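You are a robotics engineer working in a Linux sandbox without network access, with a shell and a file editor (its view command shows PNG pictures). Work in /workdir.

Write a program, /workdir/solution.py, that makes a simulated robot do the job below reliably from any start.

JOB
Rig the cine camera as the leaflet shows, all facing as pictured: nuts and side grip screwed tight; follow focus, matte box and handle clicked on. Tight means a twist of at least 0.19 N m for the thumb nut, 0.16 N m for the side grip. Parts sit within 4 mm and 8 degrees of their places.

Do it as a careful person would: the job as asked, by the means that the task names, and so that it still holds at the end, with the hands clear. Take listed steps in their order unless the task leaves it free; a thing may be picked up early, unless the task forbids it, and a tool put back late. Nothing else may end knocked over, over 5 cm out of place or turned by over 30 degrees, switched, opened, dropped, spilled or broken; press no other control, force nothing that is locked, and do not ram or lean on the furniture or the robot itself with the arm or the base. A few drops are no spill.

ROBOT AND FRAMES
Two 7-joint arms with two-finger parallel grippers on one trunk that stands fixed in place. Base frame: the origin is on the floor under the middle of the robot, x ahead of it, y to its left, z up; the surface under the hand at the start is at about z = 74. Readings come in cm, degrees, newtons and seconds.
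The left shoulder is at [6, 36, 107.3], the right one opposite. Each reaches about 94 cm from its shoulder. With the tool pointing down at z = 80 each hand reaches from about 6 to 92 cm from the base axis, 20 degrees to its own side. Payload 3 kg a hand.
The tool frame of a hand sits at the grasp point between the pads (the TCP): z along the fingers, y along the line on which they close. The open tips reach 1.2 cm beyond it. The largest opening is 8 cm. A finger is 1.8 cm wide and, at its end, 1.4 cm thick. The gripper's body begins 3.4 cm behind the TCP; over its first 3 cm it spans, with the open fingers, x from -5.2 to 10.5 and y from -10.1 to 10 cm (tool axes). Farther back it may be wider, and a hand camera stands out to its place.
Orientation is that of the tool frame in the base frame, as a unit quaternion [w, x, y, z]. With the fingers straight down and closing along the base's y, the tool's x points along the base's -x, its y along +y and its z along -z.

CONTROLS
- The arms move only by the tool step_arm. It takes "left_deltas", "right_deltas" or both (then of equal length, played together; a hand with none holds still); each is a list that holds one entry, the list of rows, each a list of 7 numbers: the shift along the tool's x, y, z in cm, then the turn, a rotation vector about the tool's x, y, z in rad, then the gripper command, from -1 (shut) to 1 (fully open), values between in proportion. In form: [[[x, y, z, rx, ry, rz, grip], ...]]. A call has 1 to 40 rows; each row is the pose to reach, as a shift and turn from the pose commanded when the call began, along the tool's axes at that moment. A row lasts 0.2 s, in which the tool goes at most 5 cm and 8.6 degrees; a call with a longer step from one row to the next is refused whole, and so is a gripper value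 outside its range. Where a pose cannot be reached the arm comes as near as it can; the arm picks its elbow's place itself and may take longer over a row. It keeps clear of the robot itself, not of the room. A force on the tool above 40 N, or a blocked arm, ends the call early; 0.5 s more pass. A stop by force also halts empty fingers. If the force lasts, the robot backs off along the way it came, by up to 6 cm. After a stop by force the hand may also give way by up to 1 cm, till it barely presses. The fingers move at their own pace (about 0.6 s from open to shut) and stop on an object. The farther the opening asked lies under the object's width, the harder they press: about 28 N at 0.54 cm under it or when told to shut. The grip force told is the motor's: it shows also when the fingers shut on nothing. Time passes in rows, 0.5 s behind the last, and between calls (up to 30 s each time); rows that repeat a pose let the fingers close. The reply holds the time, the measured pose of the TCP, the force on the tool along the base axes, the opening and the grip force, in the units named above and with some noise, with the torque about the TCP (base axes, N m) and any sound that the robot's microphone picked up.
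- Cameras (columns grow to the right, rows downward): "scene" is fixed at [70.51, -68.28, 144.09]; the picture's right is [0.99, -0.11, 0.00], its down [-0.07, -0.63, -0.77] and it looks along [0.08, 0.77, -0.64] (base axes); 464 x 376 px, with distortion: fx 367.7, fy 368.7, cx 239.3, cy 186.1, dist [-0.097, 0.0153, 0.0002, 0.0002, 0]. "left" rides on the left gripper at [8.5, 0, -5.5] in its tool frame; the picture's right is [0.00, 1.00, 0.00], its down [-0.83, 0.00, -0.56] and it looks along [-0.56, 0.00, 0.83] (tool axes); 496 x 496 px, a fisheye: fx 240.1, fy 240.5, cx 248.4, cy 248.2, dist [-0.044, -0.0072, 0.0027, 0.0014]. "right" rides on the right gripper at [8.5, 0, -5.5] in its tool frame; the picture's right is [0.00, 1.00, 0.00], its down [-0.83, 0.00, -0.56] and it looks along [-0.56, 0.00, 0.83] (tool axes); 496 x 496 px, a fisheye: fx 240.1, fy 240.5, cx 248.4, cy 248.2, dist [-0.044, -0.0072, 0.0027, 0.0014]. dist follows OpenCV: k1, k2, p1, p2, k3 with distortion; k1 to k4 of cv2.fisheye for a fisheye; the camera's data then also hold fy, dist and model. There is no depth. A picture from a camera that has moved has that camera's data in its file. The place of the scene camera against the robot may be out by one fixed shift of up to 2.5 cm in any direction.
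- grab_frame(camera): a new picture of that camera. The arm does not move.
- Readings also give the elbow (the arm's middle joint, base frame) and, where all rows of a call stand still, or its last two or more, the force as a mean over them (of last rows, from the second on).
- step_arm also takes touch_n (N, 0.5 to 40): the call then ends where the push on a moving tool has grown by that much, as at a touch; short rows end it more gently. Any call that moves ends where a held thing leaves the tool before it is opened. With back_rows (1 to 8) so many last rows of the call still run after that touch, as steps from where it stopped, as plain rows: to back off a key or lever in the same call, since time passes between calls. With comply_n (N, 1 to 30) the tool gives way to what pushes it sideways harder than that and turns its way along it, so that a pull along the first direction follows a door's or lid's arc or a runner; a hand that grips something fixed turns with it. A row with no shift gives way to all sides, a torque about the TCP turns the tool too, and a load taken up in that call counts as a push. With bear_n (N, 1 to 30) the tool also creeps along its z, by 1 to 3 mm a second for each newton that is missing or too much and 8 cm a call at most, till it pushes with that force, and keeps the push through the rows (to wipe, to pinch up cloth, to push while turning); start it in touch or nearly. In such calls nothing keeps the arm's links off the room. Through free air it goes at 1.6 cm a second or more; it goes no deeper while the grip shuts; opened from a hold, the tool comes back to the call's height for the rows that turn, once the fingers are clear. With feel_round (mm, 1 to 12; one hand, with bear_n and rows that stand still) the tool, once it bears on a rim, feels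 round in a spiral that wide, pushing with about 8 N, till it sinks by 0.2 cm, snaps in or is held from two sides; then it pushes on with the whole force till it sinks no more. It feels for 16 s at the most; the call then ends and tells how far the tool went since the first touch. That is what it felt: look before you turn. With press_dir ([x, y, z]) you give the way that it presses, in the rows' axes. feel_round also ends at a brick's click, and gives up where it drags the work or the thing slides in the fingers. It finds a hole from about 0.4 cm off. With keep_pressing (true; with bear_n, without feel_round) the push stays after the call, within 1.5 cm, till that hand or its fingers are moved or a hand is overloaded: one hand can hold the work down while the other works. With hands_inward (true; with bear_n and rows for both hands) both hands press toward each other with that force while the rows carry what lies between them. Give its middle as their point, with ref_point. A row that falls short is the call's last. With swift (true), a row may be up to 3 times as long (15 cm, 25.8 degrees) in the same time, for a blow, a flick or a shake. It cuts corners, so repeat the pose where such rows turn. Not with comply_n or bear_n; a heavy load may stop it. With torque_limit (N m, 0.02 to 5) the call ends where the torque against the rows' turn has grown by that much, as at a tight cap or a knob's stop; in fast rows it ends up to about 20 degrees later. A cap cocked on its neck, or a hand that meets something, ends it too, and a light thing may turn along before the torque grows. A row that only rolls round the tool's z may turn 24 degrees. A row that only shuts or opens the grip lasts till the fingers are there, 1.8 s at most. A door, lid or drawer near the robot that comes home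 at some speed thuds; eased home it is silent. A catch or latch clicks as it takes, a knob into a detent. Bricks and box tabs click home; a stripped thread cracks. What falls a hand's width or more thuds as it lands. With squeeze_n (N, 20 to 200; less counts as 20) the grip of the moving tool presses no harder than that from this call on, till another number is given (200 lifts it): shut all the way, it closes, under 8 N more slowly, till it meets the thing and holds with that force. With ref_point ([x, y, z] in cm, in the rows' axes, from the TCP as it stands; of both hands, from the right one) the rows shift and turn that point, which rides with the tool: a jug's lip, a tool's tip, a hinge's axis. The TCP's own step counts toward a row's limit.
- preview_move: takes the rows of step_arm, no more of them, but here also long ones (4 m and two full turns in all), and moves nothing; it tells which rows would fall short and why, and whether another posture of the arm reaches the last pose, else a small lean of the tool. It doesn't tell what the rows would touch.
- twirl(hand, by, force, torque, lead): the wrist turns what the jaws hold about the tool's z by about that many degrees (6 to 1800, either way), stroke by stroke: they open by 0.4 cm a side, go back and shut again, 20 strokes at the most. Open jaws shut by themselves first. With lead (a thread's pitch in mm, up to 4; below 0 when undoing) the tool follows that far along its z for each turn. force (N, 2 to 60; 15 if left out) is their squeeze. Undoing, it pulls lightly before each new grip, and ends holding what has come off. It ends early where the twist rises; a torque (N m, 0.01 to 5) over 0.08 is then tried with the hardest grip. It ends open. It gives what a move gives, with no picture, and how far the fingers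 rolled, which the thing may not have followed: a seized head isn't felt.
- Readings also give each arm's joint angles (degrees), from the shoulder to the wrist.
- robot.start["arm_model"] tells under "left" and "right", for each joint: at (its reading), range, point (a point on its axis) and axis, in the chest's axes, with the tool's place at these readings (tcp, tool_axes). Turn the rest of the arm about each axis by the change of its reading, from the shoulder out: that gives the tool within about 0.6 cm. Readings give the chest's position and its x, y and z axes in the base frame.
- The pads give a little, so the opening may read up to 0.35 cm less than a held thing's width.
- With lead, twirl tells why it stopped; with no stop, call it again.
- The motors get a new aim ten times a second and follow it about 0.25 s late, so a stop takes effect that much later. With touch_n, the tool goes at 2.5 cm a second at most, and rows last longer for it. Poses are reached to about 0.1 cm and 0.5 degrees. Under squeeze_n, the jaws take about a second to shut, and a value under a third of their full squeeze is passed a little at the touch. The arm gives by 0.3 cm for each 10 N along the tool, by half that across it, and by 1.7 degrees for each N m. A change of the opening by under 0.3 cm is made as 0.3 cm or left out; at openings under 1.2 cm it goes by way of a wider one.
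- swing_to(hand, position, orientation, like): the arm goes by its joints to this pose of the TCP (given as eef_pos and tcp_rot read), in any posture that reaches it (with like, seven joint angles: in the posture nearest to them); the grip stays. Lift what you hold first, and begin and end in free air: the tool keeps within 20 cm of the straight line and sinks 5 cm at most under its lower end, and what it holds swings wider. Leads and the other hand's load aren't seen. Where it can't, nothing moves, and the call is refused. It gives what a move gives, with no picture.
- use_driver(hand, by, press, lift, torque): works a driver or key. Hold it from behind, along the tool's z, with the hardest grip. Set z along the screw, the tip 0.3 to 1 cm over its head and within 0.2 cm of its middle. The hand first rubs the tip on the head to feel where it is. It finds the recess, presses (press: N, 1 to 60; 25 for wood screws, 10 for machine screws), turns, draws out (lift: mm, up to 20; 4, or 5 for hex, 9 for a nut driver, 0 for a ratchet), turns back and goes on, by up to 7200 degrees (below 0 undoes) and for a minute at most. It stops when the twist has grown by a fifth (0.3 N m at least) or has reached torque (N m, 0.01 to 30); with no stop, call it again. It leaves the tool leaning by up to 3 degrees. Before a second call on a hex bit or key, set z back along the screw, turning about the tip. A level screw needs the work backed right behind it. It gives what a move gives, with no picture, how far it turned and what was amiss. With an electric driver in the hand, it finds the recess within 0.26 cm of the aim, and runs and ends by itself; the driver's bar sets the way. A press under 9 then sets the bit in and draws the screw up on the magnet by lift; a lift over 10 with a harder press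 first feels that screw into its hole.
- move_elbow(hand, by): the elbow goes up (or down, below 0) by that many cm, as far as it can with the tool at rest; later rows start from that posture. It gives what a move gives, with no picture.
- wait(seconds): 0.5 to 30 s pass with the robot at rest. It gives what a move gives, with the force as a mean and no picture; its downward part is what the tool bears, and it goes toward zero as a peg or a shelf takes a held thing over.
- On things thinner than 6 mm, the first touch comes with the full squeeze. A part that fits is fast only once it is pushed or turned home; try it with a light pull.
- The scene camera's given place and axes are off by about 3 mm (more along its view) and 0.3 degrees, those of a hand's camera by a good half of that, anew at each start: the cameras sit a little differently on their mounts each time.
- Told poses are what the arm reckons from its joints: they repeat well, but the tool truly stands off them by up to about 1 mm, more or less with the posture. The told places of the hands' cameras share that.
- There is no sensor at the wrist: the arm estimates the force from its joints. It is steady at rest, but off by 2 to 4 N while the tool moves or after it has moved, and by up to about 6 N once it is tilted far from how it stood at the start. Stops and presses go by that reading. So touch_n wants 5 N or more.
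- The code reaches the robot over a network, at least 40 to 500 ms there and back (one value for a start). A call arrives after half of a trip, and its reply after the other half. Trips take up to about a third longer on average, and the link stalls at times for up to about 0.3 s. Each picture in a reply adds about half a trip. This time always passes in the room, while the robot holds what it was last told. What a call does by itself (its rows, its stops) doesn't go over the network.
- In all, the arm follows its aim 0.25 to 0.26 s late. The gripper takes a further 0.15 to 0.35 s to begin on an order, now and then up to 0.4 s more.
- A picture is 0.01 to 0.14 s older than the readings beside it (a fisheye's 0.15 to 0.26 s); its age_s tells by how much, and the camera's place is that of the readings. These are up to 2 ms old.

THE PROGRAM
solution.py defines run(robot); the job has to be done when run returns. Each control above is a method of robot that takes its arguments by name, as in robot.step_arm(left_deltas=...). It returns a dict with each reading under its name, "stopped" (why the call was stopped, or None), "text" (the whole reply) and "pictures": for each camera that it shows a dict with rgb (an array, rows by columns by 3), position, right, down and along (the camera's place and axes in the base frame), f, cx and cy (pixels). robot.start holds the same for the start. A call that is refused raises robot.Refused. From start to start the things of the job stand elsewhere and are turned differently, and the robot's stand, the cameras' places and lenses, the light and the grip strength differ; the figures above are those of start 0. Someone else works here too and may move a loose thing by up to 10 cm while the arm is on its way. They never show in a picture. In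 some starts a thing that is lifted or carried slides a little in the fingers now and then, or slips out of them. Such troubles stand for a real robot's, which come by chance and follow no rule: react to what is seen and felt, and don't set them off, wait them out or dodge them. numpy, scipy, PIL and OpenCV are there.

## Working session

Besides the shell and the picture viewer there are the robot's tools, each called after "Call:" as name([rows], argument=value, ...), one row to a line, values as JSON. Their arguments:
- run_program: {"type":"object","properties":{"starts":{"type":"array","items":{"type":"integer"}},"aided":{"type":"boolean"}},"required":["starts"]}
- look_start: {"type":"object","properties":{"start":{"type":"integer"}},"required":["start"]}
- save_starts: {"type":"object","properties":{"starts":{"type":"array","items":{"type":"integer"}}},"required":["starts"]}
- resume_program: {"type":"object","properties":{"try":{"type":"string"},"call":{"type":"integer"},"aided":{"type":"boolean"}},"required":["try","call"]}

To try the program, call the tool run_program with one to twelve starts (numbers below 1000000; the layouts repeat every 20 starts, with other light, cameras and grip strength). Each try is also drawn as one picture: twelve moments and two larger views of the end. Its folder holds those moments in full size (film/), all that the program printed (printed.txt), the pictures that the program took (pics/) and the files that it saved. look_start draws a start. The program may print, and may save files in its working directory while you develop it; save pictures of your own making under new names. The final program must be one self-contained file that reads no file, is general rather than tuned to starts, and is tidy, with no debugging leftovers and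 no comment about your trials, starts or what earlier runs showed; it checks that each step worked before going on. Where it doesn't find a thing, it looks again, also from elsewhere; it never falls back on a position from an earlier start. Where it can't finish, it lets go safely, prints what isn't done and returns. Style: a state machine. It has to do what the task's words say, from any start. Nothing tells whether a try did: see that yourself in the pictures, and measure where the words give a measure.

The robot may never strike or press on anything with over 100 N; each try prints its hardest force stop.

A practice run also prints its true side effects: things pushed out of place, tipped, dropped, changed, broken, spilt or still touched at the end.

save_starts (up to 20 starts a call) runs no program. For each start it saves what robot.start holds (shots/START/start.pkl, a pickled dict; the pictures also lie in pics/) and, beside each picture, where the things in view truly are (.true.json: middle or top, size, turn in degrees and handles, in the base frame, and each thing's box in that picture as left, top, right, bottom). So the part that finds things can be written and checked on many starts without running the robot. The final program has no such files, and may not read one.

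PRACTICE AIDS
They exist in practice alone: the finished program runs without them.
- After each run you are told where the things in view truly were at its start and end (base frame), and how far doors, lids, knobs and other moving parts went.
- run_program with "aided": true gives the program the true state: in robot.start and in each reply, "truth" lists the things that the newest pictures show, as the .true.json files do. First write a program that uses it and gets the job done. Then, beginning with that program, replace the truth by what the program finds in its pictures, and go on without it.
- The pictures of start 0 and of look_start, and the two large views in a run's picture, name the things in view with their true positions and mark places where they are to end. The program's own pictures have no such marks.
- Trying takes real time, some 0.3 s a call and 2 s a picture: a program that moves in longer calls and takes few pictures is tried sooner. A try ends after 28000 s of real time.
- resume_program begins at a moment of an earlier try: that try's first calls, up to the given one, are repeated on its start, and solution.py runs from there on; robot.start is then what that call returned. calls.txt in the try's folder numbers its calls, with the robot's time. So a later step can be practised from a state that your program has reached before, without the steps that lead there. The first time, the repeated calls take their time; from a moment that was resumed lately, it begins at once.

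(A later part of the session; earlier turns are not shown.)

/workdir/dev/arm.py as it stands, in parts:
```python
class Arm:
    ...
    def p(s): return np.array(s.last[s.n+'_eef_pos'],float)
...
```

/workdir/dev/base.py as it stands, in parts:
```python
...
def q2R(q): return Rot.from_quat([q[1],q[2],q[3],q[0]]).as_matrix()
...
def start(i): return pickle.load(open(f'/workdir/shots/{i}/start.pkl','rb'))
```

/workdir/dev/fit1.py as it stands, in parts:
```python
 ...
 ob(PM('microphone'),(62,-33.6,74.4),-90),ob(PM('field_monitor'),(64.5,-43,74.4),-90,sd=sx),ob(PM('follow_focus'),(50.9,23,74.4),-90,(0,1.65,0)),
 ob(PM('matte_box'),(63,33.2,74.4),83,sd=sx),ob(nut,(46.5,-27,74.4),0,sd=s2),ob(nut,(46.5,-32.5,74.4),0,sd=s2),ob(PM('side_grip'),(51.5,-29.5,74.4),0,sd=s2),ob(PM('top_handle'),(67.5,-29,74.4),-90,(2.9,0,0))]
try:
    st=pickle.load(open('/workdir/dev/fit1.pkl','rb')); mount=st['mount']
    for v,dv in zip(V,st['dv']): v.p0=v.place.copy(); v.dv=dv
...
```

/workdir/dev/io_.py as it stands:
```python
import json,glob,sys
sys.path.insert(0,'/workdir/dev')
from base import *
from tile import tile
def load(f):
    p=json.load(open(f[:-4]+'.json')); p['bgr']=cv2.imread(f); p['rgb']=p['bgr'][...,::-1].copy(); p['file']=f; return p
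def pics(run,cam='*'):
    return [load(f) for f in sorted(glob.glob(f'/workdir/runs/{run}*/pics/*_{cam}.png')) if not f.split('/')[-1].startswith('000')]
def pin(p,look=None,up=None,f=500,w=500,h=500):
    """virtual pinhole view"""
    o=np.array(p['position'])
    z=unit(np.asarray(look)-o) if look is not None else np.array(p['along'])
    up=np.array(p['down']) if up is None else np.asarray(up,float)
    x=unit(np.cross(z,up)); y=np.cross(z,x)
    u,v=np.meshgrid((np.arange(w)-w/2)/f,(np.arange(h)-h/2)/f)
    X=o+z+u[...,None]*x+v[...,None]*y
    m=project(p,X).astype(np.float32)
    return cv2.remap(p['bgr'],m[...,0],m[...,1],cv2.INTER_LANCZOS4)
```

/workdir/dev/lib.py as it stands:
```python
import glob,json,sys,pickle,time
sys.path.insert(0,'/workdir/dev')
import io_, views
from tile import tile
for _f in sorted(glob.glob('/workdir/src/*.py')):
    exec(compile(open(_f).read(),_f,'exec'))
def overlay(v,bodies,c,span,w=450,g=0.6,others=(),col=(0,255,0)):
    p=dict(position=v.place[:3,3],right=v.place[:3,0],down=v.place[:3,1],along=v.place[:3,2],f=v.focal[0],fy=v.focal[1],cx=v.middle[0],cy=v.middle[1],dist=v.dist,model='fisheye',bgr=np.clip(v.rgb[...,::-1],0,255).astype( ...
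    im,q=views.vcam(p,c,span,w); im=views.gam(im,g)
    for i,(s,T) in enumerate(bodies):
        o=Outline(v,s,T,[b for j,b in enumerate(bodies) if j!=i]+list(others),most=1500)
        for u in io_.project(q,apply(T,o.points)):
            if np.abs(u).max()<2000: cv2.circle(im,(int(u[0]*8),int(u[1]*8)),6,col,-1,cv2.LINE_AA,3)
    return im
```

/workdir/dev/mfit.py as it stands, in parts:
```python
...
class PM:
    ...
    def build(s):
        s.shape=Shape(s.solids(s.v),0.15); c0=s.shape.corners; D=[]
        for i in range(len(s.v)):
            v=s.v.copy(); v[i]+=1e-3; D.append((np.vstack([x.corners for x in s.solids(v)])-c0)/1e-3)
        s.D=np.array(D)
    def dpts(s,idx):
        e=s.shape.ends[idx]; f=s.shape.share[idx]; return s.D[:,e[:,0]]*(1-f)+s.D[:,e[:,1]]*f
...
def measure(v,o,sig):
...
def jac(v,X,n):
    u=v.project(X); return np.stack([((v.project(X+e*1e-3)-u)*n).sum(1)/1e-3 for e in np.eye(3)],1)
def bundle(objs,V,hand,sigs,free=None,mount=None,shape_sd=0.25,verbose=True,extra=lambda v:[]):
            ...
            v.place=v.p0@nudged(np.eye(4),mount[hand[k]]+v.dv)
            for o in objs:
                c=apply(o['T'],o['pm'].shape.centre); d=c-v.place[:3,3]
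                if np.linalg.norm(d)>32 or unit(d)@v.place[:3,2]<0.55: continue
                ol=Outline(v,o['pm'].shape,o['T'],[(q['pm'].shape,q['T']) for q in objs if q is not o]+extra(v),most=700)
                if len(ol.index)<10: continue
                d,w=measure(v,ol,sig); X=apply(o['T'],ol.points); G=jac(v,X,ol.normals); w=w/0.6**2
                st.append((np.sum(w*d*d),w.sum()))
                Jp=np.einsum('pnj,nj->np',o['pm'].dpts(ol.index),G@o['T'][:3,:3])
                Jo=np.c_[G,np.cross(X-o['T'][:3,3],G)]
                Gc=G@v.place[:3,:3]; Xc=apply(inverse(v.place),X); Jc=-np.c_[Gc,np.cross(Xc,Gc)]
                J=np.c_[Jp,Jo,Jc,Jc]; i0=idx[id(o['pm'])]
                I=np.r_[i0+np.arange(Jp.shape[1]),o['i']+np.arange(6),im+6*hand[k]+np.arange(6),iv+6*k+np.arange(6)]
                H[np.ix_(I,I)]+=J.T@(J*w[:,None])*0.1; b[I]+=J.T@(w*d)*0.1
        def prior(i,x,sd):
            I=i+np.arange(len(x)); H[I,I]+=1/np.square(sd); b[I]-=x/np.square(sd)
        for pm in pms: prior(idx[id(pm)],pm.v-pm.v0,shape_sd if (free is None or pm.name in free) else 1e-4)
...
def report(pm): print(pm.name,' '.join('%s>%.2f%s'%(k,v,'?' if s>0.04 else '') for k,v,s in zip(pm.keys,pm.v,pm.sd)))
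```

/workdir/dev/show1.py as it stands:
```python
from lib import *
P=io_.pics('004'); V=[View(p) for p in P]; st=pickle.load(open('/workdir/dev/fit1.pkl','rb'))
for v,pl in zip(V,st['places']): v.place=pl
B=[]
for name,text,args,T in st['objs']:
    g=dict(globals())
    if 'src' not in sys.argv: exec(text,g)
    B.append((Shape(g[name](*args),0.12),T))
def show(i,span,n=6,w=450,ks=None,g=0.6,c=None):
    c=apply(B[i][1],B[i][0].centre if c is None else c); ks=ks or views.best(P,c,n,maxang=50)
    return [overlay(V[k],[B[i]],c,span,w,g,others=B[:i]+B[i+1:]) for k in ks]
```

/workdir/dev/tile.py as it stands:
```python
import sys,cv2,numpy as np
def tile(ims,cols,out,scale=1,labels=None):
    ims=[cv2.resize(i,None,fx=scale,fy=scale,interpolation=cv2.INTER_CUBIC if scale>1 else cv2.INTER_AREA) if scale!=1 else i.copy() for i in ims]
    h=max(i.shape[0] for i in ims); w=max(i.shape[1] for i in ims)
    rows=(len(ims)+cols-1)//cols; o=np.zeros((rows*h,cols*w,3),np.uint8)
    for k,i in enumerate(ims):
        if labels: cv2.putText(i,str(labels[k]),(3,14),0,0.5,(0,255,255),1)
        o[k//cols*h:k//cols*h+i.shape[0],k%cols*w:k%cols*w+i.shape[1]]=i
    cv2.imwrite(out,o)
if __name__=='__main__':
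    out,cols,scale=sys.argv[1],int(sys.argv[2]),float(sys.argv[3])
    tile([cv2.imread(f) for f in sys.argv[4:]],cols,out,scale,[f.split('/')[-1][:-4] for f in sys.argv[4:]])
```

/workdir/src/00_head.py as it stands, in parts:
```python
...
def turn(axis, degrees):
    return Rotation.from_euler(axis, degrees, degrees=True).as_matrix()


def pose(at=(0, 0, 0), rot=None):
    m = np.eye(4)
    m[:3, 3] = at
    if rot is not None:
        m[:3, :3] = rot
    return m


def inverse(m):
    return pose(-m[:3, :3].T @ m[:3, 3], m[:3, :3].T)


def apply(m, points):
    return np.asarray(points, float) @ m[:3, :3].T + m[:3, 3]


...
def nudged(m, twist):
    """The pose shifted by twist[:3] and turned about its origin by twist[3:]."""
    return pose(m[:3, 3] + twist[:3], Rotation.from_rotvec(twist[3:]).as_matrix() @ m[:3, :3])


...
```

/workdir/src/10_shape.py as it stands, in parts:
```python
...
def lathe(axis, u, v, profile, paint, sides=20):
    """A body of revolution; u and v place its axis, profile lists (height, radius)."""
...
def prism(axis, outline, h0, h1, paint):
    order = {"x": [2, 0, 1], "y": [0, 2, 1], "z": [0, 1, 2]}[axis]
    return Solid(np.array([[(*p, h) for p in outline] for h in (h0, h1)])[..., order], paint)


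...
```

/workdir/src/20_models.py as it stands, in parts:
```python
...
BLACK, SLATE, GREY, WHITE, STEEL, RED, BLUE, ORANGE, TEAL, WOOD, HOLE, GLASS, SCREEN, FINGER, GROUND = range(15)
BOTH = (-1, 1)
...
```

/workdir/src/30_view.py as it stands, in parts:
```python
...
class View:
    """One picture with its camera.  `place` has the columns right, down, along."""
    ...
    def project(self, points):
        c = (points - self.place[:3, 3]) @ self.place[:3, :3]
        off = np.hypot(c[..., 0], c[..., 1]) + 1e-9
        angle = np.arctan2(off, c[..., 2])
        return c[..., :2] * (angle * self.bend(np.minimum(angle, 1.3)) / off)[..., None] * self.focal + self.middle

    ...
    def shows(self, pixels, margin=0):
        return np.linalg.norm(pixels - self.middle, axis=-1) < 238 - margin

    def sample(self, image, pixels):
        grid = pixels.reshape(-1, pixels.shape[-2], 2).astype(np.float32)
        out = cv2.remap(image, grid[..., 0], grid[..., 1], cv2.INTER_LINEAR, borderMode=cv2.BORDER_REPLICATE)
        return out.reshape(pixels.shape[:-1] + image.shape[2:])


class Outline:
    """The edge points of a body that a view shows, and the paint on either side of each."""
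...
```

Call:
run_program(starts=[14])

```text
start 14: the program ran to its end; ended at 81 s after 72 calls; force stops 0; side effects: none; picture: runs/005_start14/film.png
truly, at the start (base frame, cm): rod base middle [55.6, -4.5, 80.5], turned 82.0 degrees; cine camera middle [65.5, 21.3, 77.9], turned -90.0 degrees; orange filter frame middle [50.0, 29.5, 79.6], turned -90.0 degrees; teal filter frame middle [50.0, 34.0, 79.6], turned -90.0 degrees; brick battery middle [54.0, 17.2, 78.0], turned -90.0 degrees; top plate middle [50.5, -46.3, 76.0], turned -73.0 degrees; cage post middle [56.5, -27.0, 78.0], turned -90.0 degrees; cage post middle [56.5, -32.0, 78.0], turned -90.0 degrees; camera microphone middle [62.0, -33.6, 76.4], turned -90.0 degrees; field monitor middle [64.5, -43.0, 78.0], turned -90.0 degrees; follow focus middle [50.9, 23.0, 77.0], turned -90.0 degrees; matte box middle [63.0, 33.2, 79.7], turned 83.0 degrees; thumb nut middle [46.5, -27.0, 75.1], turned 90.0 degrees; thumb nut middle [46.5, -32.5, 75.1], turned 90.0 degrees; side grip middle [51.5, -29.5, 78.8], turned 90.0 degrees; top handle middle [67.5, -29.0, 77.4], turned -90.0 degrees
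truly, at the end (base frame, cm): rod base middle [55.6, -4.5, 80.5], turned 82.0 degrees; cine camera middle [65.5, 21.3, 77.9], turned -90.0 degrees; orange filter frame middle [50.0, 29.5, 79.6], turned -90.0 degrees; brick battery middle [54.0, 17.2, 78.0], turned -90.0 degrees; top plate middle [50.5, -46.3, 76.0], turned -73.0 degrees; cage post middle [56.5, -27.0, 78.0], turned -90.0 degrees; cage post middle [56.5, -32.0, 78.0], turned -90.0 degrees; camera microphone middle [62.0, -33.6, 76.4], turned -90.0 degrees; field monitor middle [64.5, -43.0, 78.0], turned -90.0 degrees; follow focus middle [50.9, 23.0, 77.0], turned -90.0 degrees; matte box middle [63.0, 33.2, 79.7], turned 83.0 degrees; thumb nut middle [46.5, -27.0, 75.1], turned 90.0 degrees; thumb nut middle [46.5, -32.5, 75.1], turned 90.0 degrees; side grip middle [51.5, -29.5, 78.8], turned 90.0 degrees; top handle middle [67.5, -29.0, 77.4], turned -90.0 degrees; camera tray middle [57.0, 25.5, 75.4], turned -90.0 degrees
pos: [54.96, 8.04, 102.01]
left_tcp_rot: [0.001, 0.705, 0.709, -0.001]
left_wrist_force: [-1.2, -0.5, 0.5]
left_ft_torque: [0.21, 0.02, -0.02]
left_grip_width: 8.0
left_gripper_force: 0.1
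left_joint angles: [15.8, 5.9, 14.1, 119.2, -1.5, 55.0, -58.9]
left_elbow: [16.18, 31.0, 137.91]
right_eef_pos: [54.97, -0.32, 105.02]
right_tcp_rot: [-0.403, 0.579, -0.579, -0.408]
right_wrist_force: [-1.7, 0.6, -0.3]
right_ft_torque: [0.33, -0.13, 0.02]
right_grip_width: 8.0
right_gripper_force: 0.0
right_joint angles: [20.1, 7.6, 3.2, 125.6, 89.7, 59.7, -128.8]
right_elbow: [17.39, -31.29, 137.52]
right joints allow a turn about the tool's z of: [240.0, -80.0]
chest position: [-0.03, -0.01, 107.3]
chest axes: [[1.0, 0.0, 0.0002], [0.0, 1.0, 0.0001], [-0.0002, -0.0001, 1.0]]
1 7.97 0.1
0.5 5.98 0.1
0 3.98 0.0
-0.5 1.98 0.0
-1 0.0 23.6
[0, 0, 0] [0.03 0.03 0.  ] [0. 0. 0.] [0.5, -0.2, 0.3] 61.4
[0.05, 0, 0] [-0.01  0.    0.01] [0. 0. 0.] [0.6, -0.2, 0.3] 62.2
[0.05, 0, 0] [ 0.11 -0.03  0.  ] [0. 0. 0.] [0.9, -0.1, 0.4] 63.0
[0.05, 0, 0] [0. 0. 0.] [0. 0. 0.] [0.9, -0.1, 0.4] 63.8
[0, 0.05, 0] [ 0.02  0.12 -0.02] [0. 0. 0.] [0.7, -0.2, 0.3] 64.7
[0, 0.05, 0] [ 0.   -0.01  0.  ] [0. 0. 0.] [0.8, -0.2, 0.2] 65.5
[0, -0.05, 0] [0. 0. 0.] [0. 0. 0.] [0.9, -0.2, 0.3] 66.3
[0, -0.05, 0] [0. 0. 0.] [0. 0. 0.] [0.9, -0.2, 0.3] 67.2
[0.2, 0, 0] [ 0.23 -0.12  0.01] [0. 0. 0.] [0.1, -0.5, 0.3] 68.0
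[-0.2, 0, 0] [-0.23  0.03  0.01] [0. 0. 0.] [-0.8, -0.7, 0.3] 68.9
[0, 0, 2] [0.   0.04 1.9 ] [0. 0. 0.] [-1.3, 0.3, 0.3] 69.8
[0, 0, -2] [ 0.01 -0.04 -1.86] [0.   0.11 0.  ] [-0.6, -0.8, -0.5] 70.6
[0, 0, 0] [-0.02 -0.01 -0.04] [0. 0. 0.] [-0.8, -0.8, 0.0] 71.4
[54.95 -0.1  95.02] [-0.9, -0.9, -0.2]
[54.95 -0.1  95.02] [-0.9, -0.9, -0.1]
[54.95 -0.1  95.02] [-0.8, -0.8, -0.1]
[55.96  2.   94.06] [0.   0.   0.11]
[55.97  2.06 93.94] [0. 0. 0.]
[56.01  1.97 94.05] [0. 0. 0.]
[56.01  1.98 93.92] [0. 0. 0.]
[56.02  1.95 94.03] [0. 0. 0.]
{'stopped': None, 'text': 'left hand would fall short: row 1 (row 1: joint 2, 7 at its end (1 is at the shoulder); short by 0.1 cm and 16.0 degrees; another posture of the arm reaches the last pose)', 'left hand would fall short': 'row 1 (row 1: joint 2, 7 at its end (1 is at the shoulder); short by 0.1 cm and 16.0 degrees; another posture of the arm reaches the last pose)', 'pictures': {}}
left hand would fall short: row 1 (row 1: the arm is stretched; short by 27.2 cm and 0.0 degrees; no clear posture reaches the last pose from here)
every row is in reach
```

```bash
cd /workdir/dev; python3 -c "
from lib import *
P=io_.pics('005'); log=pickle.load(open('../runs/005_start14/log.pkl','rb'))
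def grid(p,l,ax,span,c,step,w=450):
    T=pose(l['left_eef_pos'],io_.q2R(l['left_tcp_rot']))
    a=np.linspace(-span/2,span/2,w); U,Z=np.meshgrid(a,a+c)
    X=np.zeros((w,w,3)); X[...,ax]=U; X[...,2]=Z
    m=io_.project(p,apply(T,X)).astype(np.float32); im=views.gam(cv2.remap(p['bgr'],m[...,0],m[...,1],cv2.INTER_CUBIC),.8)
    for k in np.arange(-30,30,step):
        u=int((k+span/2)/span*w); v=int((k-c+span/2)/span*w)
        cv2.putText(im,'%g'%k,(u-4,w-3),0,.35,(0,0,255)); cv2.putText(im,'%g'%k,(0,v+3),0,.35,(0,0,255))
        for j in np.arange(-30,30,step): cv2.circle(im,(u,int((j-c+span/2)/span*w)),1,(0,0,255),-1)
    return im
tile([grid(P[0],log[0],0,28,-10,2,660),grid(P[2],log[2],1,28,-10,2,660),grid(P[8],log[8],0,14,-4,1,660),grid(P[5],log[5],1,14,-4,1,660)],2,'../v/a.png')
tile([views.gam(P[k]['bgr'],.8) for k in (1,4,7,9,11,13)],3,'../v/b.png',0.9)
"
```

```text
(no output)
```

View /workdir/v/a.png

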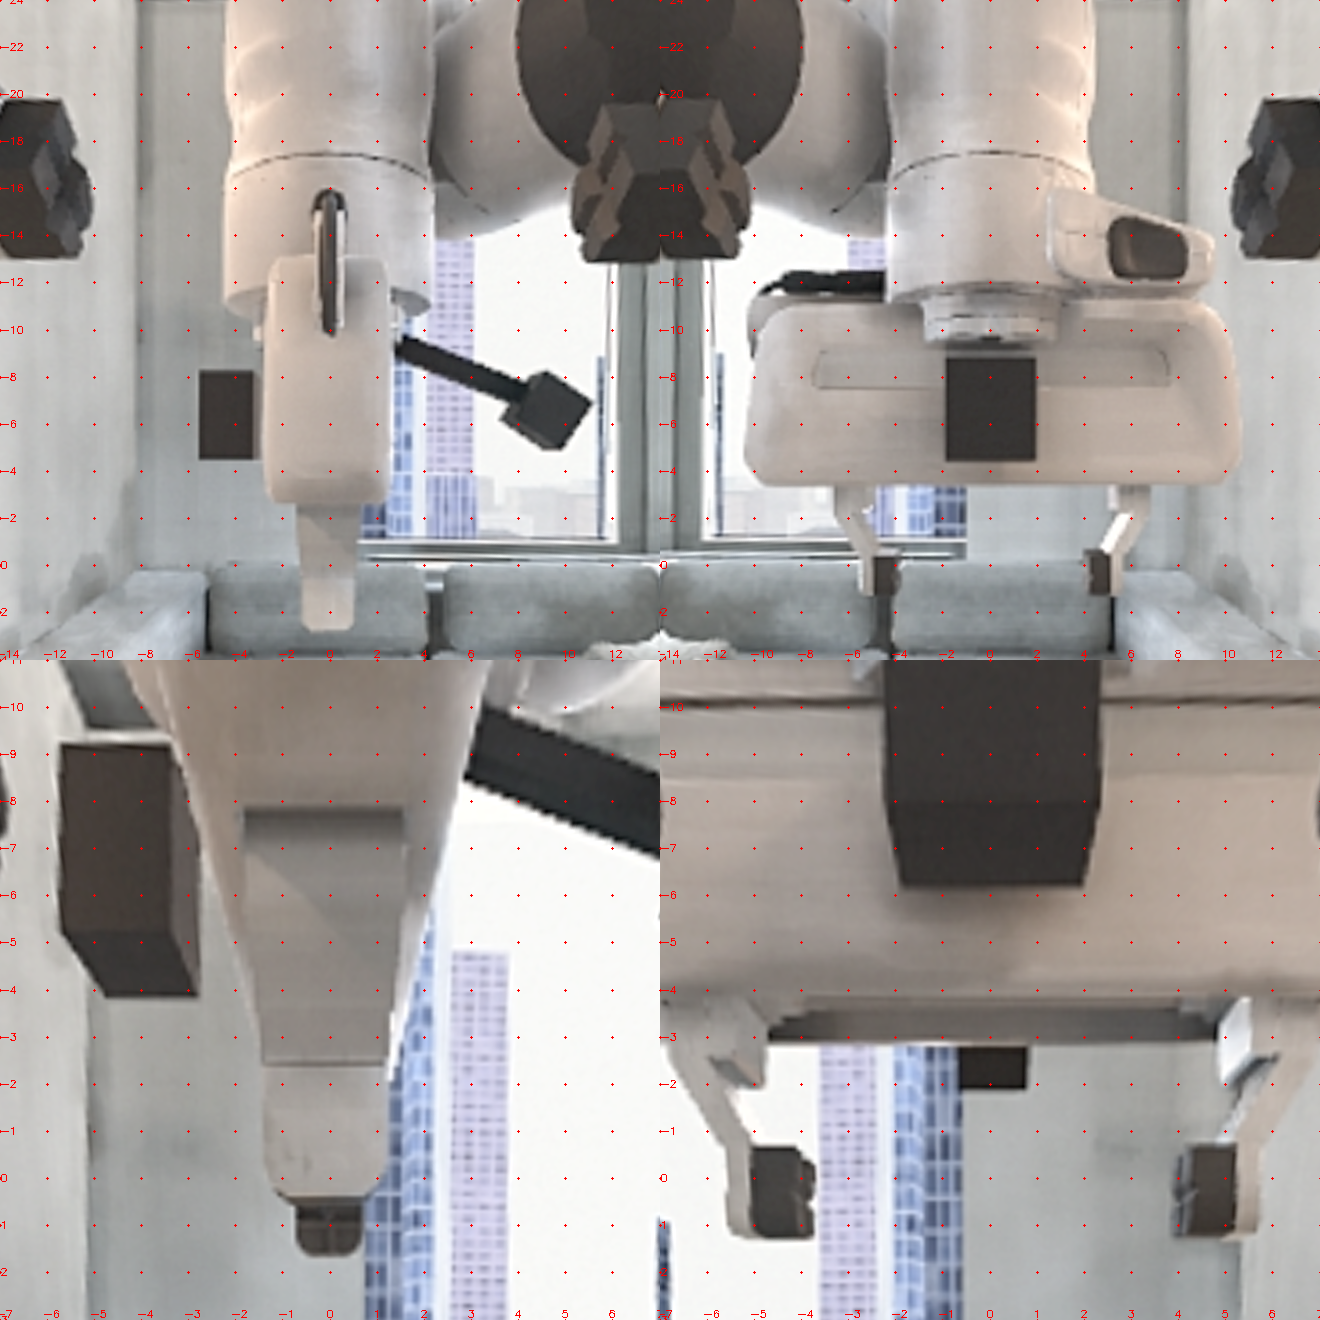

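View /workdir/v/b.png

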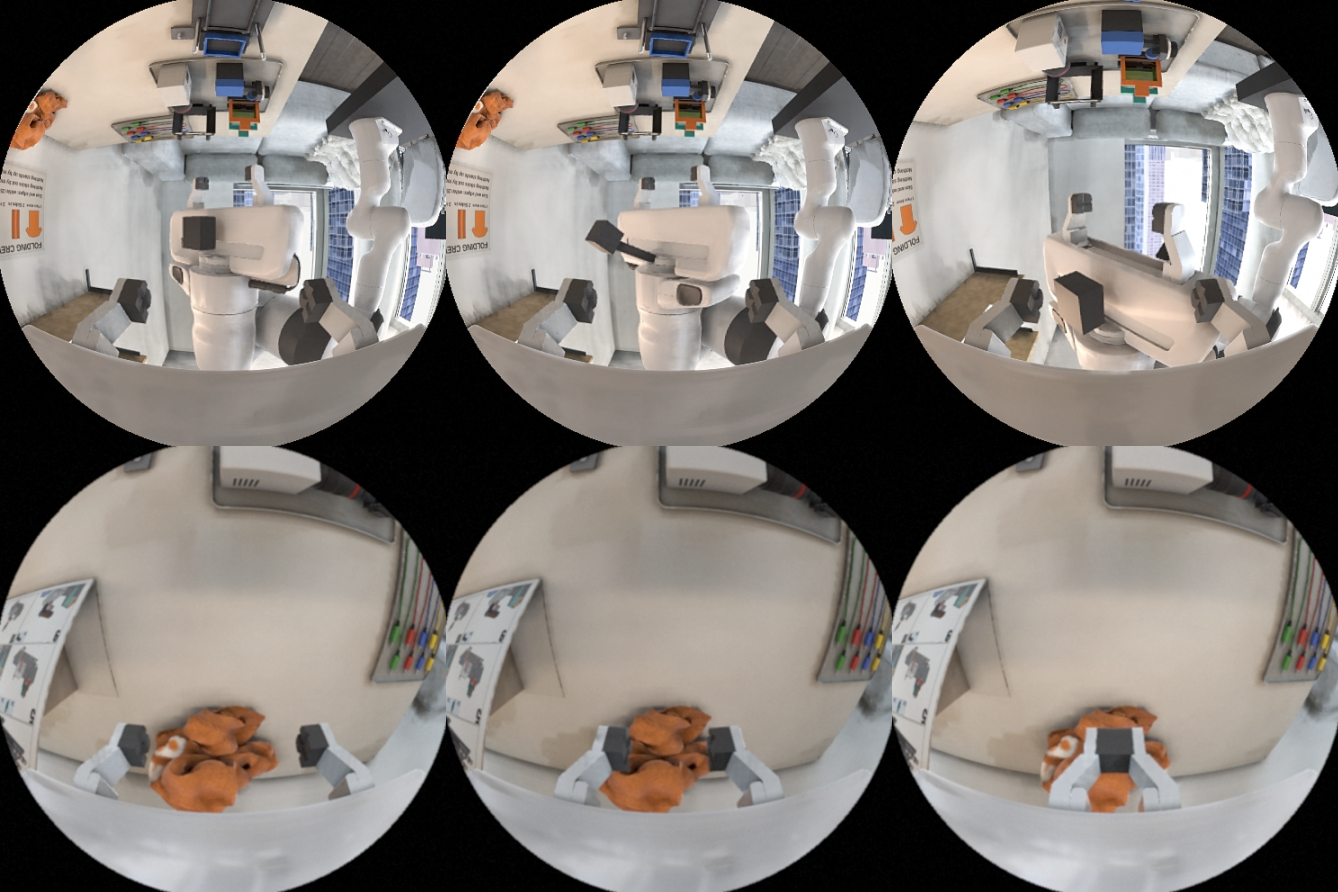

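```bash
cd /workdir
python3 - <<'EOF'
import re
s=open('src/20_models.py').read()
s+='''def finger(side):
    """One finger, with its gripping face at y = 0."""
    def bent(outline, half, paint):
        return prism("x", [(side * y, z) for y, z in outline], -half, half, paint)

    return [bent([(0.15, 1.2), (0.95, 1.2), (0.95, -0.6), (0.15, -0.6)], 0.88, BLACK),
            bent([(0.95, 1.2), (1.45, 1.2), (1.45, -0.7), (0.95, -0.7)], 0.881, FINGER),
            bent([(0.95, -0.7), (1.45, -0.7), (2.6, -2.7), (1.9, -2.7)], 1.0, FINGER),
            bent([(1.0, -2.7), (2.6, -2.7), (2.6, -3.4), (1.0, -3.4)], 1.05, FINGER)]


'''
open('src/20_models.py','w').write(s)
EOF
cd dev; python3 -c "
from lib import *
for i in (0,1,2,3,14):
    s=io_.start(i)
    for h in ('left','right'):
        T=pose(s[h+'_eef_pos'],io_.q2R(s[h+'_tcp_rot'])); v=View(s['pictures'][h]); M=inverse(T)@v.place
        print(i,h,np.round(M[:3,3],2),np.round(M[:3,2],4),v.focal,v.middle,v.dist)
"
cat > fit2.py <<'EOF'
from mfit import *
P=io_.pics('004'); V=[View(p) for p in P]; hand=[int('left' in p['file']) for p in P]
st=pickle.load(open('fit1.pkl','rb'))
a=np.arctan2(.5614,.8275)
MOUNT=pose([8.5,0,-5.5],np.array([[0,1,0],[-np.cos(a),0,-np.sin(a)],[-np.sin(a),0,np.cos(a)]]).T)
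for h in (0,1):
    W=[v for v,k in zip(V,hand) if k==h][::2]
    for v in W: v.place=MOUNT@nudged(np.eye(4),st['mount'][h])
    pms=[PM('finger',(s,)) for s in BOTH]; Ts=[pose((0,4*s,0)) for s in BOTH]
    for sig in (4,3,2,2,1.5,1.2):
        for pm,T in zip(pms,Ts):
            pm.build(); n=len(pm.v); H=np.eye(n)/.2**2; b=-(pm.v-pm.v0)/.2**2
            for v in W:
                ol=Outline(v,pm.shape,T,[]); d,w=measure(v,ol,sig); X=apply(T,ol.points); G=jac(v,X,ol.normals)
                J=np.einsum('pnj,nj->np',pm.dpts(ol.index),G); H+=J.T@(J*w[:,None])*.1; b+=J.T@(w*d)*.1
            pm.v+=np.linalg.solve(H,b); pm.sd=np.sqrt(np.diag(np.linalg.inv(H)))
    for pm in pms: report(pm); pm.build()
    if h==0: ims=[overlay(W[k],[(pm.shape,T) for pm,T in zip(pms,Ts)],(0,4.5*s,-.5),6,330,.8) for k in (1,5) for s in BOTH]
tile(ims,4,'../v/a.png')
EOF
python3 fit2.py
```

```text
0 left [ 8.43 -0.02 -5.55] [-5.614e-01  7.000e-04  8.275e-01] [240.1 240.5] [248.4 248.2] [-0.044  -0.0072  0.0027  0.0014]
0 right [ 8.38 -0.11 -5.48] [-5.614e-01 -1.000e-04  8.275e-01] [240.1 240.5] [248.4 248.2] [-0.044  -0.0072  0.0027  0.0014]
1 left [ 8.46 -0.02 -5.55] [-5.622e-01  2.000e-04  8.270e-01] [240.1 240.5] [248.4 248.2] [-0.044  -0.0072  0.0027  0.0014]
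1 right [ 8.45 -0.14 -5.47] [-0.5623 -0.0009  0.8269] [240.1 240.5] [248.4 248.2] [-0.044  -0.0072  0.0027  0.0014]
2 left [ 8.5   0.01 -5.54] [-5.638e-01 -5.000e-04  8.259e-01] [240.1 240.5] [248.4 248.2] [-0.044  -0.0072  0.0027  0.0014]
2 right [ 8.37  0.07 -5.47] [-5.637e-01 -8.000e-04  8.260e-01] [240.1 240.5] [248.4 248.2] [-0.044  -0.0072  0.0027  0.0014]
3 left [ 8.54 -0.02 -5.55] [-5.622e-01 -3.000e-04  8.270e-01] [240.1 240.5] [248.4 248.2] [-0.044  -0.0072  0.0027  0.0014]
3 right [ 8.64  0.1  -5.48] [-5.613e-01 -4.000e-04  8.276e-01] [240.1 240.5] [248.4 248.2] [-0.044  -0.0072  0.0027  0.0014]
14 left [ 8.53  0.04 -5.53] [-5.626e-01  1.000e-04  8.267e-01] [240.1 240.5] [248.4 248.2] [-0.044  -0.0072  0.0027  0.0014]
14 right [ 8.43  0.15 -5.45] [-5.626e-01  1.000e-04  8.268e-01] [240.1 240.5] [248.4 248.2] [-0.044  -0.0072  0.0027  0.0014]
finger 0.15>0.00 0.6>0.51 0.7>0.50 0.88>0.91 0.881>0.95 0.95>0.89 1.0>1.03 1.05>0.89? 1.2>1.17 1.45>1.37 1.9>1.86 2.6>2.63 2.7>2.60 3.4>3.26
finger 0.15>0.04 0.6>0.50 0.7>0.49 0.88>0.94 0.881>0.95 0.95>0.91 1.0>1.01 1.05>0.89? 1.2>1.19 1.45>1.41 1.9>1.83 2.6>2.69 2.7>2.50 3.4>3.28
finger 0.15>0.03 0.6>0.48 0.7>0.50? 0.88>0.94 0.881>0.94 0.95>0.87 1.0>1.04 1.05>1.00? 1.2>1.21? 1.45>1.38 1.9>1.89? 2.6>2.58? 2.7>2.64? 3.4>3.28
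finger 0.15>0.05 0.6>0.48 0.7>0.49 0.88>0.94 0.881>0.96 0.95>0.89 1.0>1.02 1.05>0.95? 1.2>1.22? 1.45>1.40 1.9>1.86 2.6>2.62? 2.7>2.50 3.4>3.26
```

View /workdir/v/a.png

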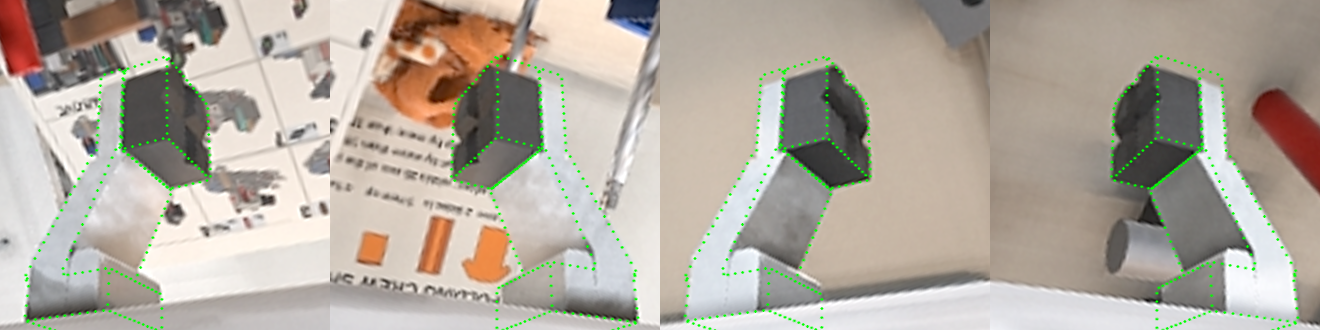

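```bash
cd /workdir/dev; python3 -c "
from lib import *
P=io_.pics('005'); log=pickle.load(open('../runs/005_start14/log.pkl','rb'))
for p,s in zip(P,log):
    h='left' if 'left' in p['file'] else 'right'
    T=pose(s[h+'_eef_pos'],io_.q2R(s[h+'_tcp_rot'])); v=View(p); M=inverse(T)@v.place
    print(h,np.round(M[:3,3],2),np.round(M[:3,2],4),np.round(M[:3,0],4),s[h+'_eef_pos'])
print(io_.start(14)['arm_model'])
"
```

```text
right [ 8.44 -0.07 -5.37] [-5.632e-01 -7.000e-04  8.263e-01] [-1.7e-03  1.0e+00 -3.0e-04] [54.99, -9.72, 111.15]
right [ 8.44 -0.08 -5.37] [-5.632e-01 -8.000e-04  8.263e-01] [-1.7e-03  1.0e+00 -2.0e-04] [54.98, -9.73, 111.15]
right [ 8.44 -0.06 -5.37] [-0.5633 -0.0009  0.8263] [-1.8e-03  1.0e+00 -2.0e-04] [54.99, -9.73, 111.15]
right [ 8.44 -0.07 -5.37] [-0.5633 -0.0009  0.8263] [-1.8e-03  1.0e+00 -1.0e-04] [54.98, -9.73, 111.15]
right [ 8.45 -0.09 -5.36] [-5.632e-01 -8.000e-04  8.263e-01] [-1.8e-03  1.0e+00 -3.0e-04] [54.97, -9.73, 111.15]
right [ 8.56 -0.04 -5.34] [-0.5621 -0.0024  0.8271] [-3.0e-04  1.0e+00  2.7e-03] [54.97, -0.32, 105.02]
right [ 8.49 -0.08 -5.38] [-5.624e-01  4.000e-04  8.269e-01] [ 5.e-04  1.e+00 -1.e-04] [54.95, -0.35, 104.97]
right [ 8.49 -0.09 -5.38] [-5.621e-01 -7.000e-04  8.271e-01] [-5.e-04  1.e+00  5.e-04] [54.95, -0.4, 104.94]
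right [ 8.49 -0.07 -5.38] [-5.630e-01 -8.000e-04  8.264e-01] [-6.e-04  1.e+00  5.e-04] [54.94, -0.35, 104.95]
left [ 8.51  0.05 -5.56] [-5.623e-01 -3.000e-04  8.269e-01] [-1.7e-03  1.0e+00 -8.0e-04] [83.58, 14.88, 92.29]
left [ 8.51  0.05 -5.57] [-5.623e-01 -3.000e-04  8.269e-01] [-1.7e-03  1.0e+00 -8.0e-04] [83.58, 14.88, 92.29]
left [ 8.51  0.05 -5.57] [-5.623e-01 -3.000e-04  8.269e-01] [-1.8e-03  1.0e+00 -8.0e-04] [83.58, 14.88, 92.29]
left [ 8.51  0.05 -5.57] [-5.623e-01 -3.000e-04  8.269e-01] [-1.7e-03  1.0e+00 -8.0e-04] [83.58, 14.88, 92.29]
left [ 8.51  0.05 -5.57] [-5.623e-01 -3.000e-04  8.269e-01] [-1.7e-03  1.0e+00 -8.0e-04] [83.58, 14.88, 92.29]
{'left': {'at': [16.14, 12.93, 5.04, 97.71, -1.21, 69.41, 21.51], 'range': [[-164.0, 164.0], [-99.0, 99.0], [-164.0, 164.0], [6.0, 174.0], [-164.0, 164.0], [-33.0, 179.0], [-209.0, 119.0]], 'point': [[6.0, 36.0, 0.0], [6.0, 36.0, 0.0], [12.79, 34.03, 30.8], [20.29, 31.11, 28.96], [56.5, 17.04, 23.17], [56.5, 17.04, 23.17], [64.69, 13.82, 12.47]], 'axis': [[0.0, 0.0, -1.0], [0.2781, 0.9606, 0.0], [-0.215, 0.0622, -0.9746], [0.3593, 0.933, -0.0197], [-0.871, 0.3428, 0.3518], [0.3662, 0.9305, 0.0], [0.0, 0.0, 1.0]], 'slides': [False, False, False, False, False, False, False], 'tcp': [64.69, 13.82, 2.47], 'tool_axes': [[-1.0, -0.0005, 0.0], [-0.0005, 1.0, 0.0], [0.0, 0.0, -1.0]]}, 'right': {'at': [-7.52, -10.24, 0.1, 128.73, 0.03, 61.5, -7.45], 'range': [[-164.0, 164.0], [-99.0, 99.0], [-164.0, 164.0], [6.0, 174.0], [-164.0, 164.0], [-33.0, 179.0], [-209.0, 119.0]], 'point': [[6.0, -36.0, 0.0], [6.0, -36.0, 0.0], [0.43, -35.26, 31.1], [8.48, -36.31, 32.56], [45.85, -41.19, 21.5], [45.85, -41.19, 21.5], [54.58, -42.33, 10.8]], 'axis': [[0.0, 0.0, 1.0], [0.131, 0.9914, 0.0], [-0.1763, 0.0233, 0.9841], [0.1292, 0.9916, -0.0003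], [0.8715, -0.1137, -0.477], [0.1295, 0.9916, 0.0001], [0.0003, 0.0001, -1.0]], 'slides': [False, False, False, False, False, False, False], 'tcp': [54.58, -42.32, 0.8], 'tool_axes': [[-1.0, -0.0002, -0.0003], [-0.0002, 1.0, 0.0001], [0.0003, 0.0001, -1.0]]}}
```

```bash
cd /workdir
cat > src/20_models.py <<'EOF'
# ---------------------------------------------------------------- the parts
# All parts share the rig's axes: the lens looks along -x, the side grip is at -y.

BLACK, SLATE, GREY, WHITE, STEEL, RED, BLUE, ORANGE, TEAL, WOOD, HOLE, GLASS, SCREEN, FINGER, GROUND = range(15)
BOTH = (-1, 1)
SKIN = 1 / 100


def rod_base():
    solids = [box(-10.5, 13.38, -4.97, 4.97, 0.25, 0.98, SLATE),
              box(9.37, 12.5, -9.08, -4.97, 0.25, 0.98, SLATE),
              rod("z", 10.96, -7.5, 0.98, 2.2, 0.3, STEEL, 12),
              box(-2.1, 7.01, -5.38, 5.38, 0.98, 3.97, BLACK),
              box(8.25, 12.98, -3.96, 3.96, 0.98, 3.97, BLACK)]
    for s in BOTH:
        solids += [rod("x", s * 3.0, 2.58, -13.02, -2.1, 0.73, STEEL, 16),
                   rod("x", s * 3.0, 2.58, 7.01, 8.25, 0.73, STEEL, 16),
                   rod("z", 4.83, s * 4.2, 3.97, 13.05, 0.29, STEEL, 12),
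                   box(-1.63, 6.53, s * 2.85, s * 3.2, 3.97, 4.4, BLACK),
                   box(8.63, 12.6, s * 2.8, s * 3.14, 3.97, 5.37, BLUE)]
        solids += [rod("x", s * 3.0, 2.58, x - 0.15, x + 0.15, 1.0, RED, 16) for x in (-10.99, -8.55, -5.97, -3.52)]
    solids += [box(-1.95, -1.63, -3.2, 3.2, 3.97, 4.4, BLACK), box(6.53, 6.85, -3.2, 3.2, 3.97, 4.4, BLACK),
               box(8.27, 8.63, -3.14, 3.14, 3.97, 5.37, BLUE), box(12.6, 12.96, -3.14, 3.14, 3.97, 5.37, BLUE)]
    return solids


def follow_focus():
    return [box(-0.88, 0.88, -4.62, 4.58, 1.55, 2.35, BLACK),
            box(-0.88, 0.88, 3.8, 4.58, 0.1, 1.55, BLACK),
            box(-0.88, 0.88, -2.2, 2.2, 0.1, 1.55, BLACK),
            box(-0.88, 0.88, -4.62, -3.8, 0.1, 1.55, BLACK),
            box(-1.35, 1.35, -5.97, -4.62, 0, 4.52, BLACK),
            rod("y", 0, 2.61, -6.41, -5.97, 2.09, WHITE),
            rod("y", 0, 2.61, -7.7, -6.41, 1.57, BLACK),
            rod("y", 0, 2.61, -7.75, -7.7, 0.8, RED),
            rod("x", -3.55, 4.2, -0.41, 0.41, 1.05, BLUE),
            box(-0.6, 0.6, -4.62, -3.6, 2.35, 4.37, BLACK)]


def cine_camera():
    return [box(-4.0, 4.0, -2.73, 2.73, 0, 6.98, WHITE),
            rod("x", 0, 3.73, -8.35, -4.0, 2.39, BLACK), rod("x", 0, 3.73, -8.73, -8.35, 2.4, RED),
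            rod("x", 0, 3.73, -9.35, -8.73, 2.39, BLACK), rod("y", -2.0, 2.45, -2.81, -2.73, 0.44, RED, 12)]


def matte_box():
    solids = [box(-0.91, 2.65, -4.39, 4.39, 2.3, 2.63, BLACK),
              prism("z", [(-0.91, -4.39), (-2.5, -5.47), (-2.5, 5.47), (-0.91, 4.39)], 2.3, 2.63, BLACK),
              box(-2.5, -0.91, -5.18, 5.18, 10.36, 10.6, BLACK),
              box(-2.33, -1.89, -4.45, 4.45, 10.6, 10.64, WHITE),
              box(0.01, 1.75, -2.2, 2.2, 0.12, 2.3, BLACK)]
    for s in BOTH:
        solids += [box(-0.91, 2.65, s * 3.84, s * 4.39, 2.63, 10.6, BLACK),
                   prism("z", [(-0.91, s * 4.39), (-2.5, s * 5.47), (-2.52, s * 5.21), (-0.91, s * 4.03)],
                         2.63, 10.36, BLACK),
                   box(0.01, 1.75, s * 3.83, s * 4.59, 0.12, 2.3, BLACK)]
        solids += [box(x0, x1, s * 3.26, s * 3.84, 2.63, 10.6, BLACK)
                   for x0, x1 in ((-0.91, -0.32), (0.29, 1.47), (2.09, 2.65))]
    return solids


def filter_frame(paint):
    return [box(-0.3, 0.3, -3.79, 3.79, 0, 0.95, paint), box(-0.3, 0.3, -3.79, 3.79, 7.02, 7.97, paint),
            box(-0.3, 0.3, -3.79, -2.97, 0.95, 7.02, paint), box(-0.3, 0.3, 2.97, 3.79, 0.95, 7.02, paint),
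            box(-0.3, 0.3, -1.27, 1.27, 7.97, 10.39, paint), box(-1 / 10, 1 / 10, -2.97, 2.97, 0.95, 7.02, GLASS)]


def battery():
    return [box(-1.88, 1.88, -2.68, 2.68, 0, 5.05, BLACK), box(-1.88, 1.88, -2.68, 2.68, 5.05, 7.15, BLUE)]


def top_plate():
    solids = [box(-3.49, 3.49, -5.29, 5.29, 0, 0.77, SLATE),
              box(1.6, 2.6, -0.5, 0.5, 0.77, 1.7, STEEL), box(-2.7, -1.71, 3.5, 4.5, 0.77, 1.7, STEEL)]
    return solids + [rod("z", 2.1, s * 4.2, 0.77, 0.77 + SKIN, 0.36, HOLE, 12) for s in BOTH]


def cage_post():
    return [rod("z", 0, 0, 0, 7.19, 0.78, RED), rod("z", 0, 0, 7.19, 7.19 + SKIN, 0.38, HOLE, 12)]


def thumb_nut():
    return [rod("z", 0, 0, 0, 0.41, 0.7, STEEL), rod("z", 0, 0, 0.41, 1.45, 1.25, WHITE),
            rod("z", 0, 0, 1.45, 1.45 + SKIN, 0.33, HOLE, 12)]


def side_grip():
    return [rod("z", 0, 0, 0, 1.47, 1.28, STEEL),
            lathe("z", 0, 0, [(1.47, 1.29), (2.9, 1.52), (7.0, 1.53), (8.55, 1.33), (8.8, 1.07)], WOOD)]


def microphone():
    return [box(-1.09, 1.09, -1.09, 1.09, 0, 1.99, BLACK), rod("x", 0, 2.8, -0.9, 3.1, 0.95, GREY),
            lathe("x", 0, 2.8, [(-3.5, 0.7), (-3.05, 1.14), (-0.9, 1.14)], BLACK)]


def top_handle():
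    return [box(-1.09, 1.09, -1.09, 1.09, 0, 3.28, BLACK), box(-1.66, 1.52, -1.03, 1.03, 3.28, 4.98, BLACK),
            box(-6.87, -1.66, -1.08, 1.08, 3.28, 4.98, WOOD), box(-7.39, -6.87, -1.03, 1.03, 3.28, 4.98, BLACK),
            box(-0.5, 0.5, -0.5, 0.5, 4.98, 5.92, STEEL)]


def field_monitor():
    return [box(-1.1, 1.1, -1.1, 1.1, 0, 1.66, BLACK), box(-0.78, 0.78, -4.36, 4.36, 1.66, 7.15, BLACK),
            box(0.78, 0.78 + SKIN, -3.88, 3.88, 3.0, 6.66, SCREEN)]


def finger(side):
    """One finger, with its gripping face at y = 0."""
    def bent(outline, half, paint):
        return prism("x", [(side * y, z) for y, z in outline], -half, half, paint)

    return [bent([(0.03, 1.19), (0.89, 1.19), (0.89, -0.49), (0.03, -0.49)], 0.93, BLACK),
            bent([(0.89, 1.19), (1.39, 1.19), (1.39, -0.49), (0.89, -0.49)], 0.95, FINGER),
            bent([(0.89, -0.49), (1.39, -0.49), (2.64, -2.55), (1.86, -2.55)], 1.02, FINGER),
            bent([(1.0, -2.55), (2.64, -2.55), (2.64, -3.4), (1.0, -3.4)], 1.02, FINGER)]


EOF
cd dev; sed -i 's/(2.9,0,0))\]/(2.9,0,0))]\nobjs[8]["T"]=objs[8]["T"]@pose((.2,0,0))/' fit1.py; python3 fit1.py | tail -n 30 | grep -A1 -E '^(follow|matte|micro|field|rod|side)' | cut -c1-800
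cat > truth.py <<'EOF'
# dev only: poses from the practice truth
TRUE_NAMES={'rod base':'base','cine camera':'camera','orange filter frame':'orange','teal filter frame':'teal','brick battery':'battery','top plate':'plate','cage post':'post','camera microphone':'mic','field monitor':'monitor','follow focus':'focus','matte box':'matte','thumb nut':'nut','side grip':'grip','top handle':'handle'}
TRUE_CENTRE={'base':(0.15,-1.8,6.5),'camera':(-2.68,-0.03,3.5),'orange':(0,0,5.2),'teal':(0,0,5.2),'battery':(0,0,3.6),'plate':(0,0,0.9),'post':(0,0,3.6),'mic':(-0.15,0,2.0),'monitor':(0,0,3.6),'focus':(0,-1.6,2.63),'matte':(0.05,0,5.3),'nut':(0,0,0.75),'grip':(0,0,4.4),'handle':(-2.93,0,3.0)}
def true_poses(things):
    out=[]
    for t in things:
        k=TRUE_NAMES.get(t['name'])
        if k: out.append((k,pose(t['centre'],turn('z',t['yaw']))@pose(-np.array(TRUE_CENTRE[k])),t['tilt']))
    return out
EOF
cat >> lib.py <<'EOF'
exec(open('/workdir/dev/truth.py').read())
def truth_of(i):
    th=[]
    for c in ['scene','left','right']:
        for t in json.load(open(f'/workdir/shots/{i}/pics/000_{c}.true.json'))['things']:
            t.pop('box',None)
            if t not in th: th.append(t)
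    return true_poses(th)
EOF
python3 -c "
from lib import *
ims=[]
for i in (0,1,2,3,5,8,9,12,16,18):
    s=io_.start(i); x,y=np.meshgrid(np.arange(30,110,.3),np.arange(65,-75,-.3),indexing='ij'); X=np.stack([x,y,0*x+74.4],-1)[::-1]
    o=np.zeros(X.shape,np.uint8)
    for h in ('left','right'):
        v=View(s['pictures'][h]); u=v.project(X); im=v.sample(v.rgb,u); m=v.shows(u)&((X[...,1]>-3)==(h=='left')); o[m]=im[m][:,::-1]
    ims.append(o)
tile(ims,3,'../v/a.png',labels=(0,1,2,3,5,8,9,12,16,18))
"
```

```text
rod_base 0.15>0.14 0.25>0.21 0.29>0.28 0.3>0.28 0.73>0.71 0.98>0.92 1.0>1.01 1.63>1.65? 1.95>1.92? 2.1>2.09? 2.2>2.23? 2.58>2.55 2.8>2.76 2.85>2.87 3.0>3.00 3.14>3.13 3.2>3.19 3.52>3.53? 3.96>3.95 3.97>3.90 4.2>4.20 4.4>4.35 4.83>4.83? 4.97>4.94 5.37>5.29 5.38>5.36 5.97>5.98? 6.53>6.51? 6.85>6.89? 7.01>7.00? 7.5>7.51? 8.25>8.24? 8.27>8.28? 8.55>8.55? 8.63>8.63? 9.08>9.05 9.37>9.36? 10.5>10.52? 10.96>10.93? 10.99>10.99? 12.5>12.46? 12.6>12.56? 12.96>12.99? 12.98>12.94? 13.02>13.00? 13.05>13.02? 13.38>13.36?
    [53.83 -4.3  74.  ] 82.4
--
microphone 0.7>0.89 0.9>0.88 0.95>0.95 1.09>1.09 1.14>1.14 1.99>1.99 2.8>2.78 3.05>3.33 3.1>2.90 3.5>3.63
    [ 62.07 -33.89  74.4 ] -90.1
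field_monitor 0.78>0.77 1.1>1.10 1.66>1.67 3.0>3.19 3.88>3.88 4.36>4.33 6.66>6.66 7.15>7.13
    [ 64.57 -42.88  74.4 ] -90.0
follow_focus 0.1>0.03 0.41>0.40 0.6>0.46 0.8>0.80 0.88>0.87 1.05>1.04 1.35>1.34 1.55>1.28 1.57>1.57 2.09>2.08 2.2>2.17 2.35>2.28 2.61>2.54 3.55>3.55 3.6>3.58 3.8>3.80 4.2>4.13 4.37>4.35? 4.52>4.46 4.58>4.57 4.62>4.63 5.97>5.96 6.41>6.40 7.7>7.62 7.75>7.74
    [52.5  23.07 74.4 ] -89.9
matte_box 0.01>-0.00? 0.12>0.06? 0.29>0.29 0.32>0.32 0.91>0.92 1.47>1.47 1.75>1.76? 1.89>1.90 2.09>2.09 2.2>2.19? 2.3>2.36 2.33>2.34 2.5>2.50 2.52>2.50 2.63>2.54 2.65>2.65 3.26>3.26 3.83>3.84? 3.84>3.84 4.03>4.02 4.39>4.37 4.45>4.50 4.59>4.59 5.18>5.18 5.21>5.46 5.47>5.46 10.36>10.28 10.6>10.54 10.64>10.57
    [62.96 33.2  74.4 ] 82.8
--
side_grip 1.07>1.08 1.28>1.28 1.29>1.27 1.33>1.32 1.47>1.47 1.52>1.51 1.53>1.54 2.9>2.88? 7.0>6.89? 8.55>8.58 8.8>8.78
    [ 51.57 -29.39  74.4 ] -0.0
```

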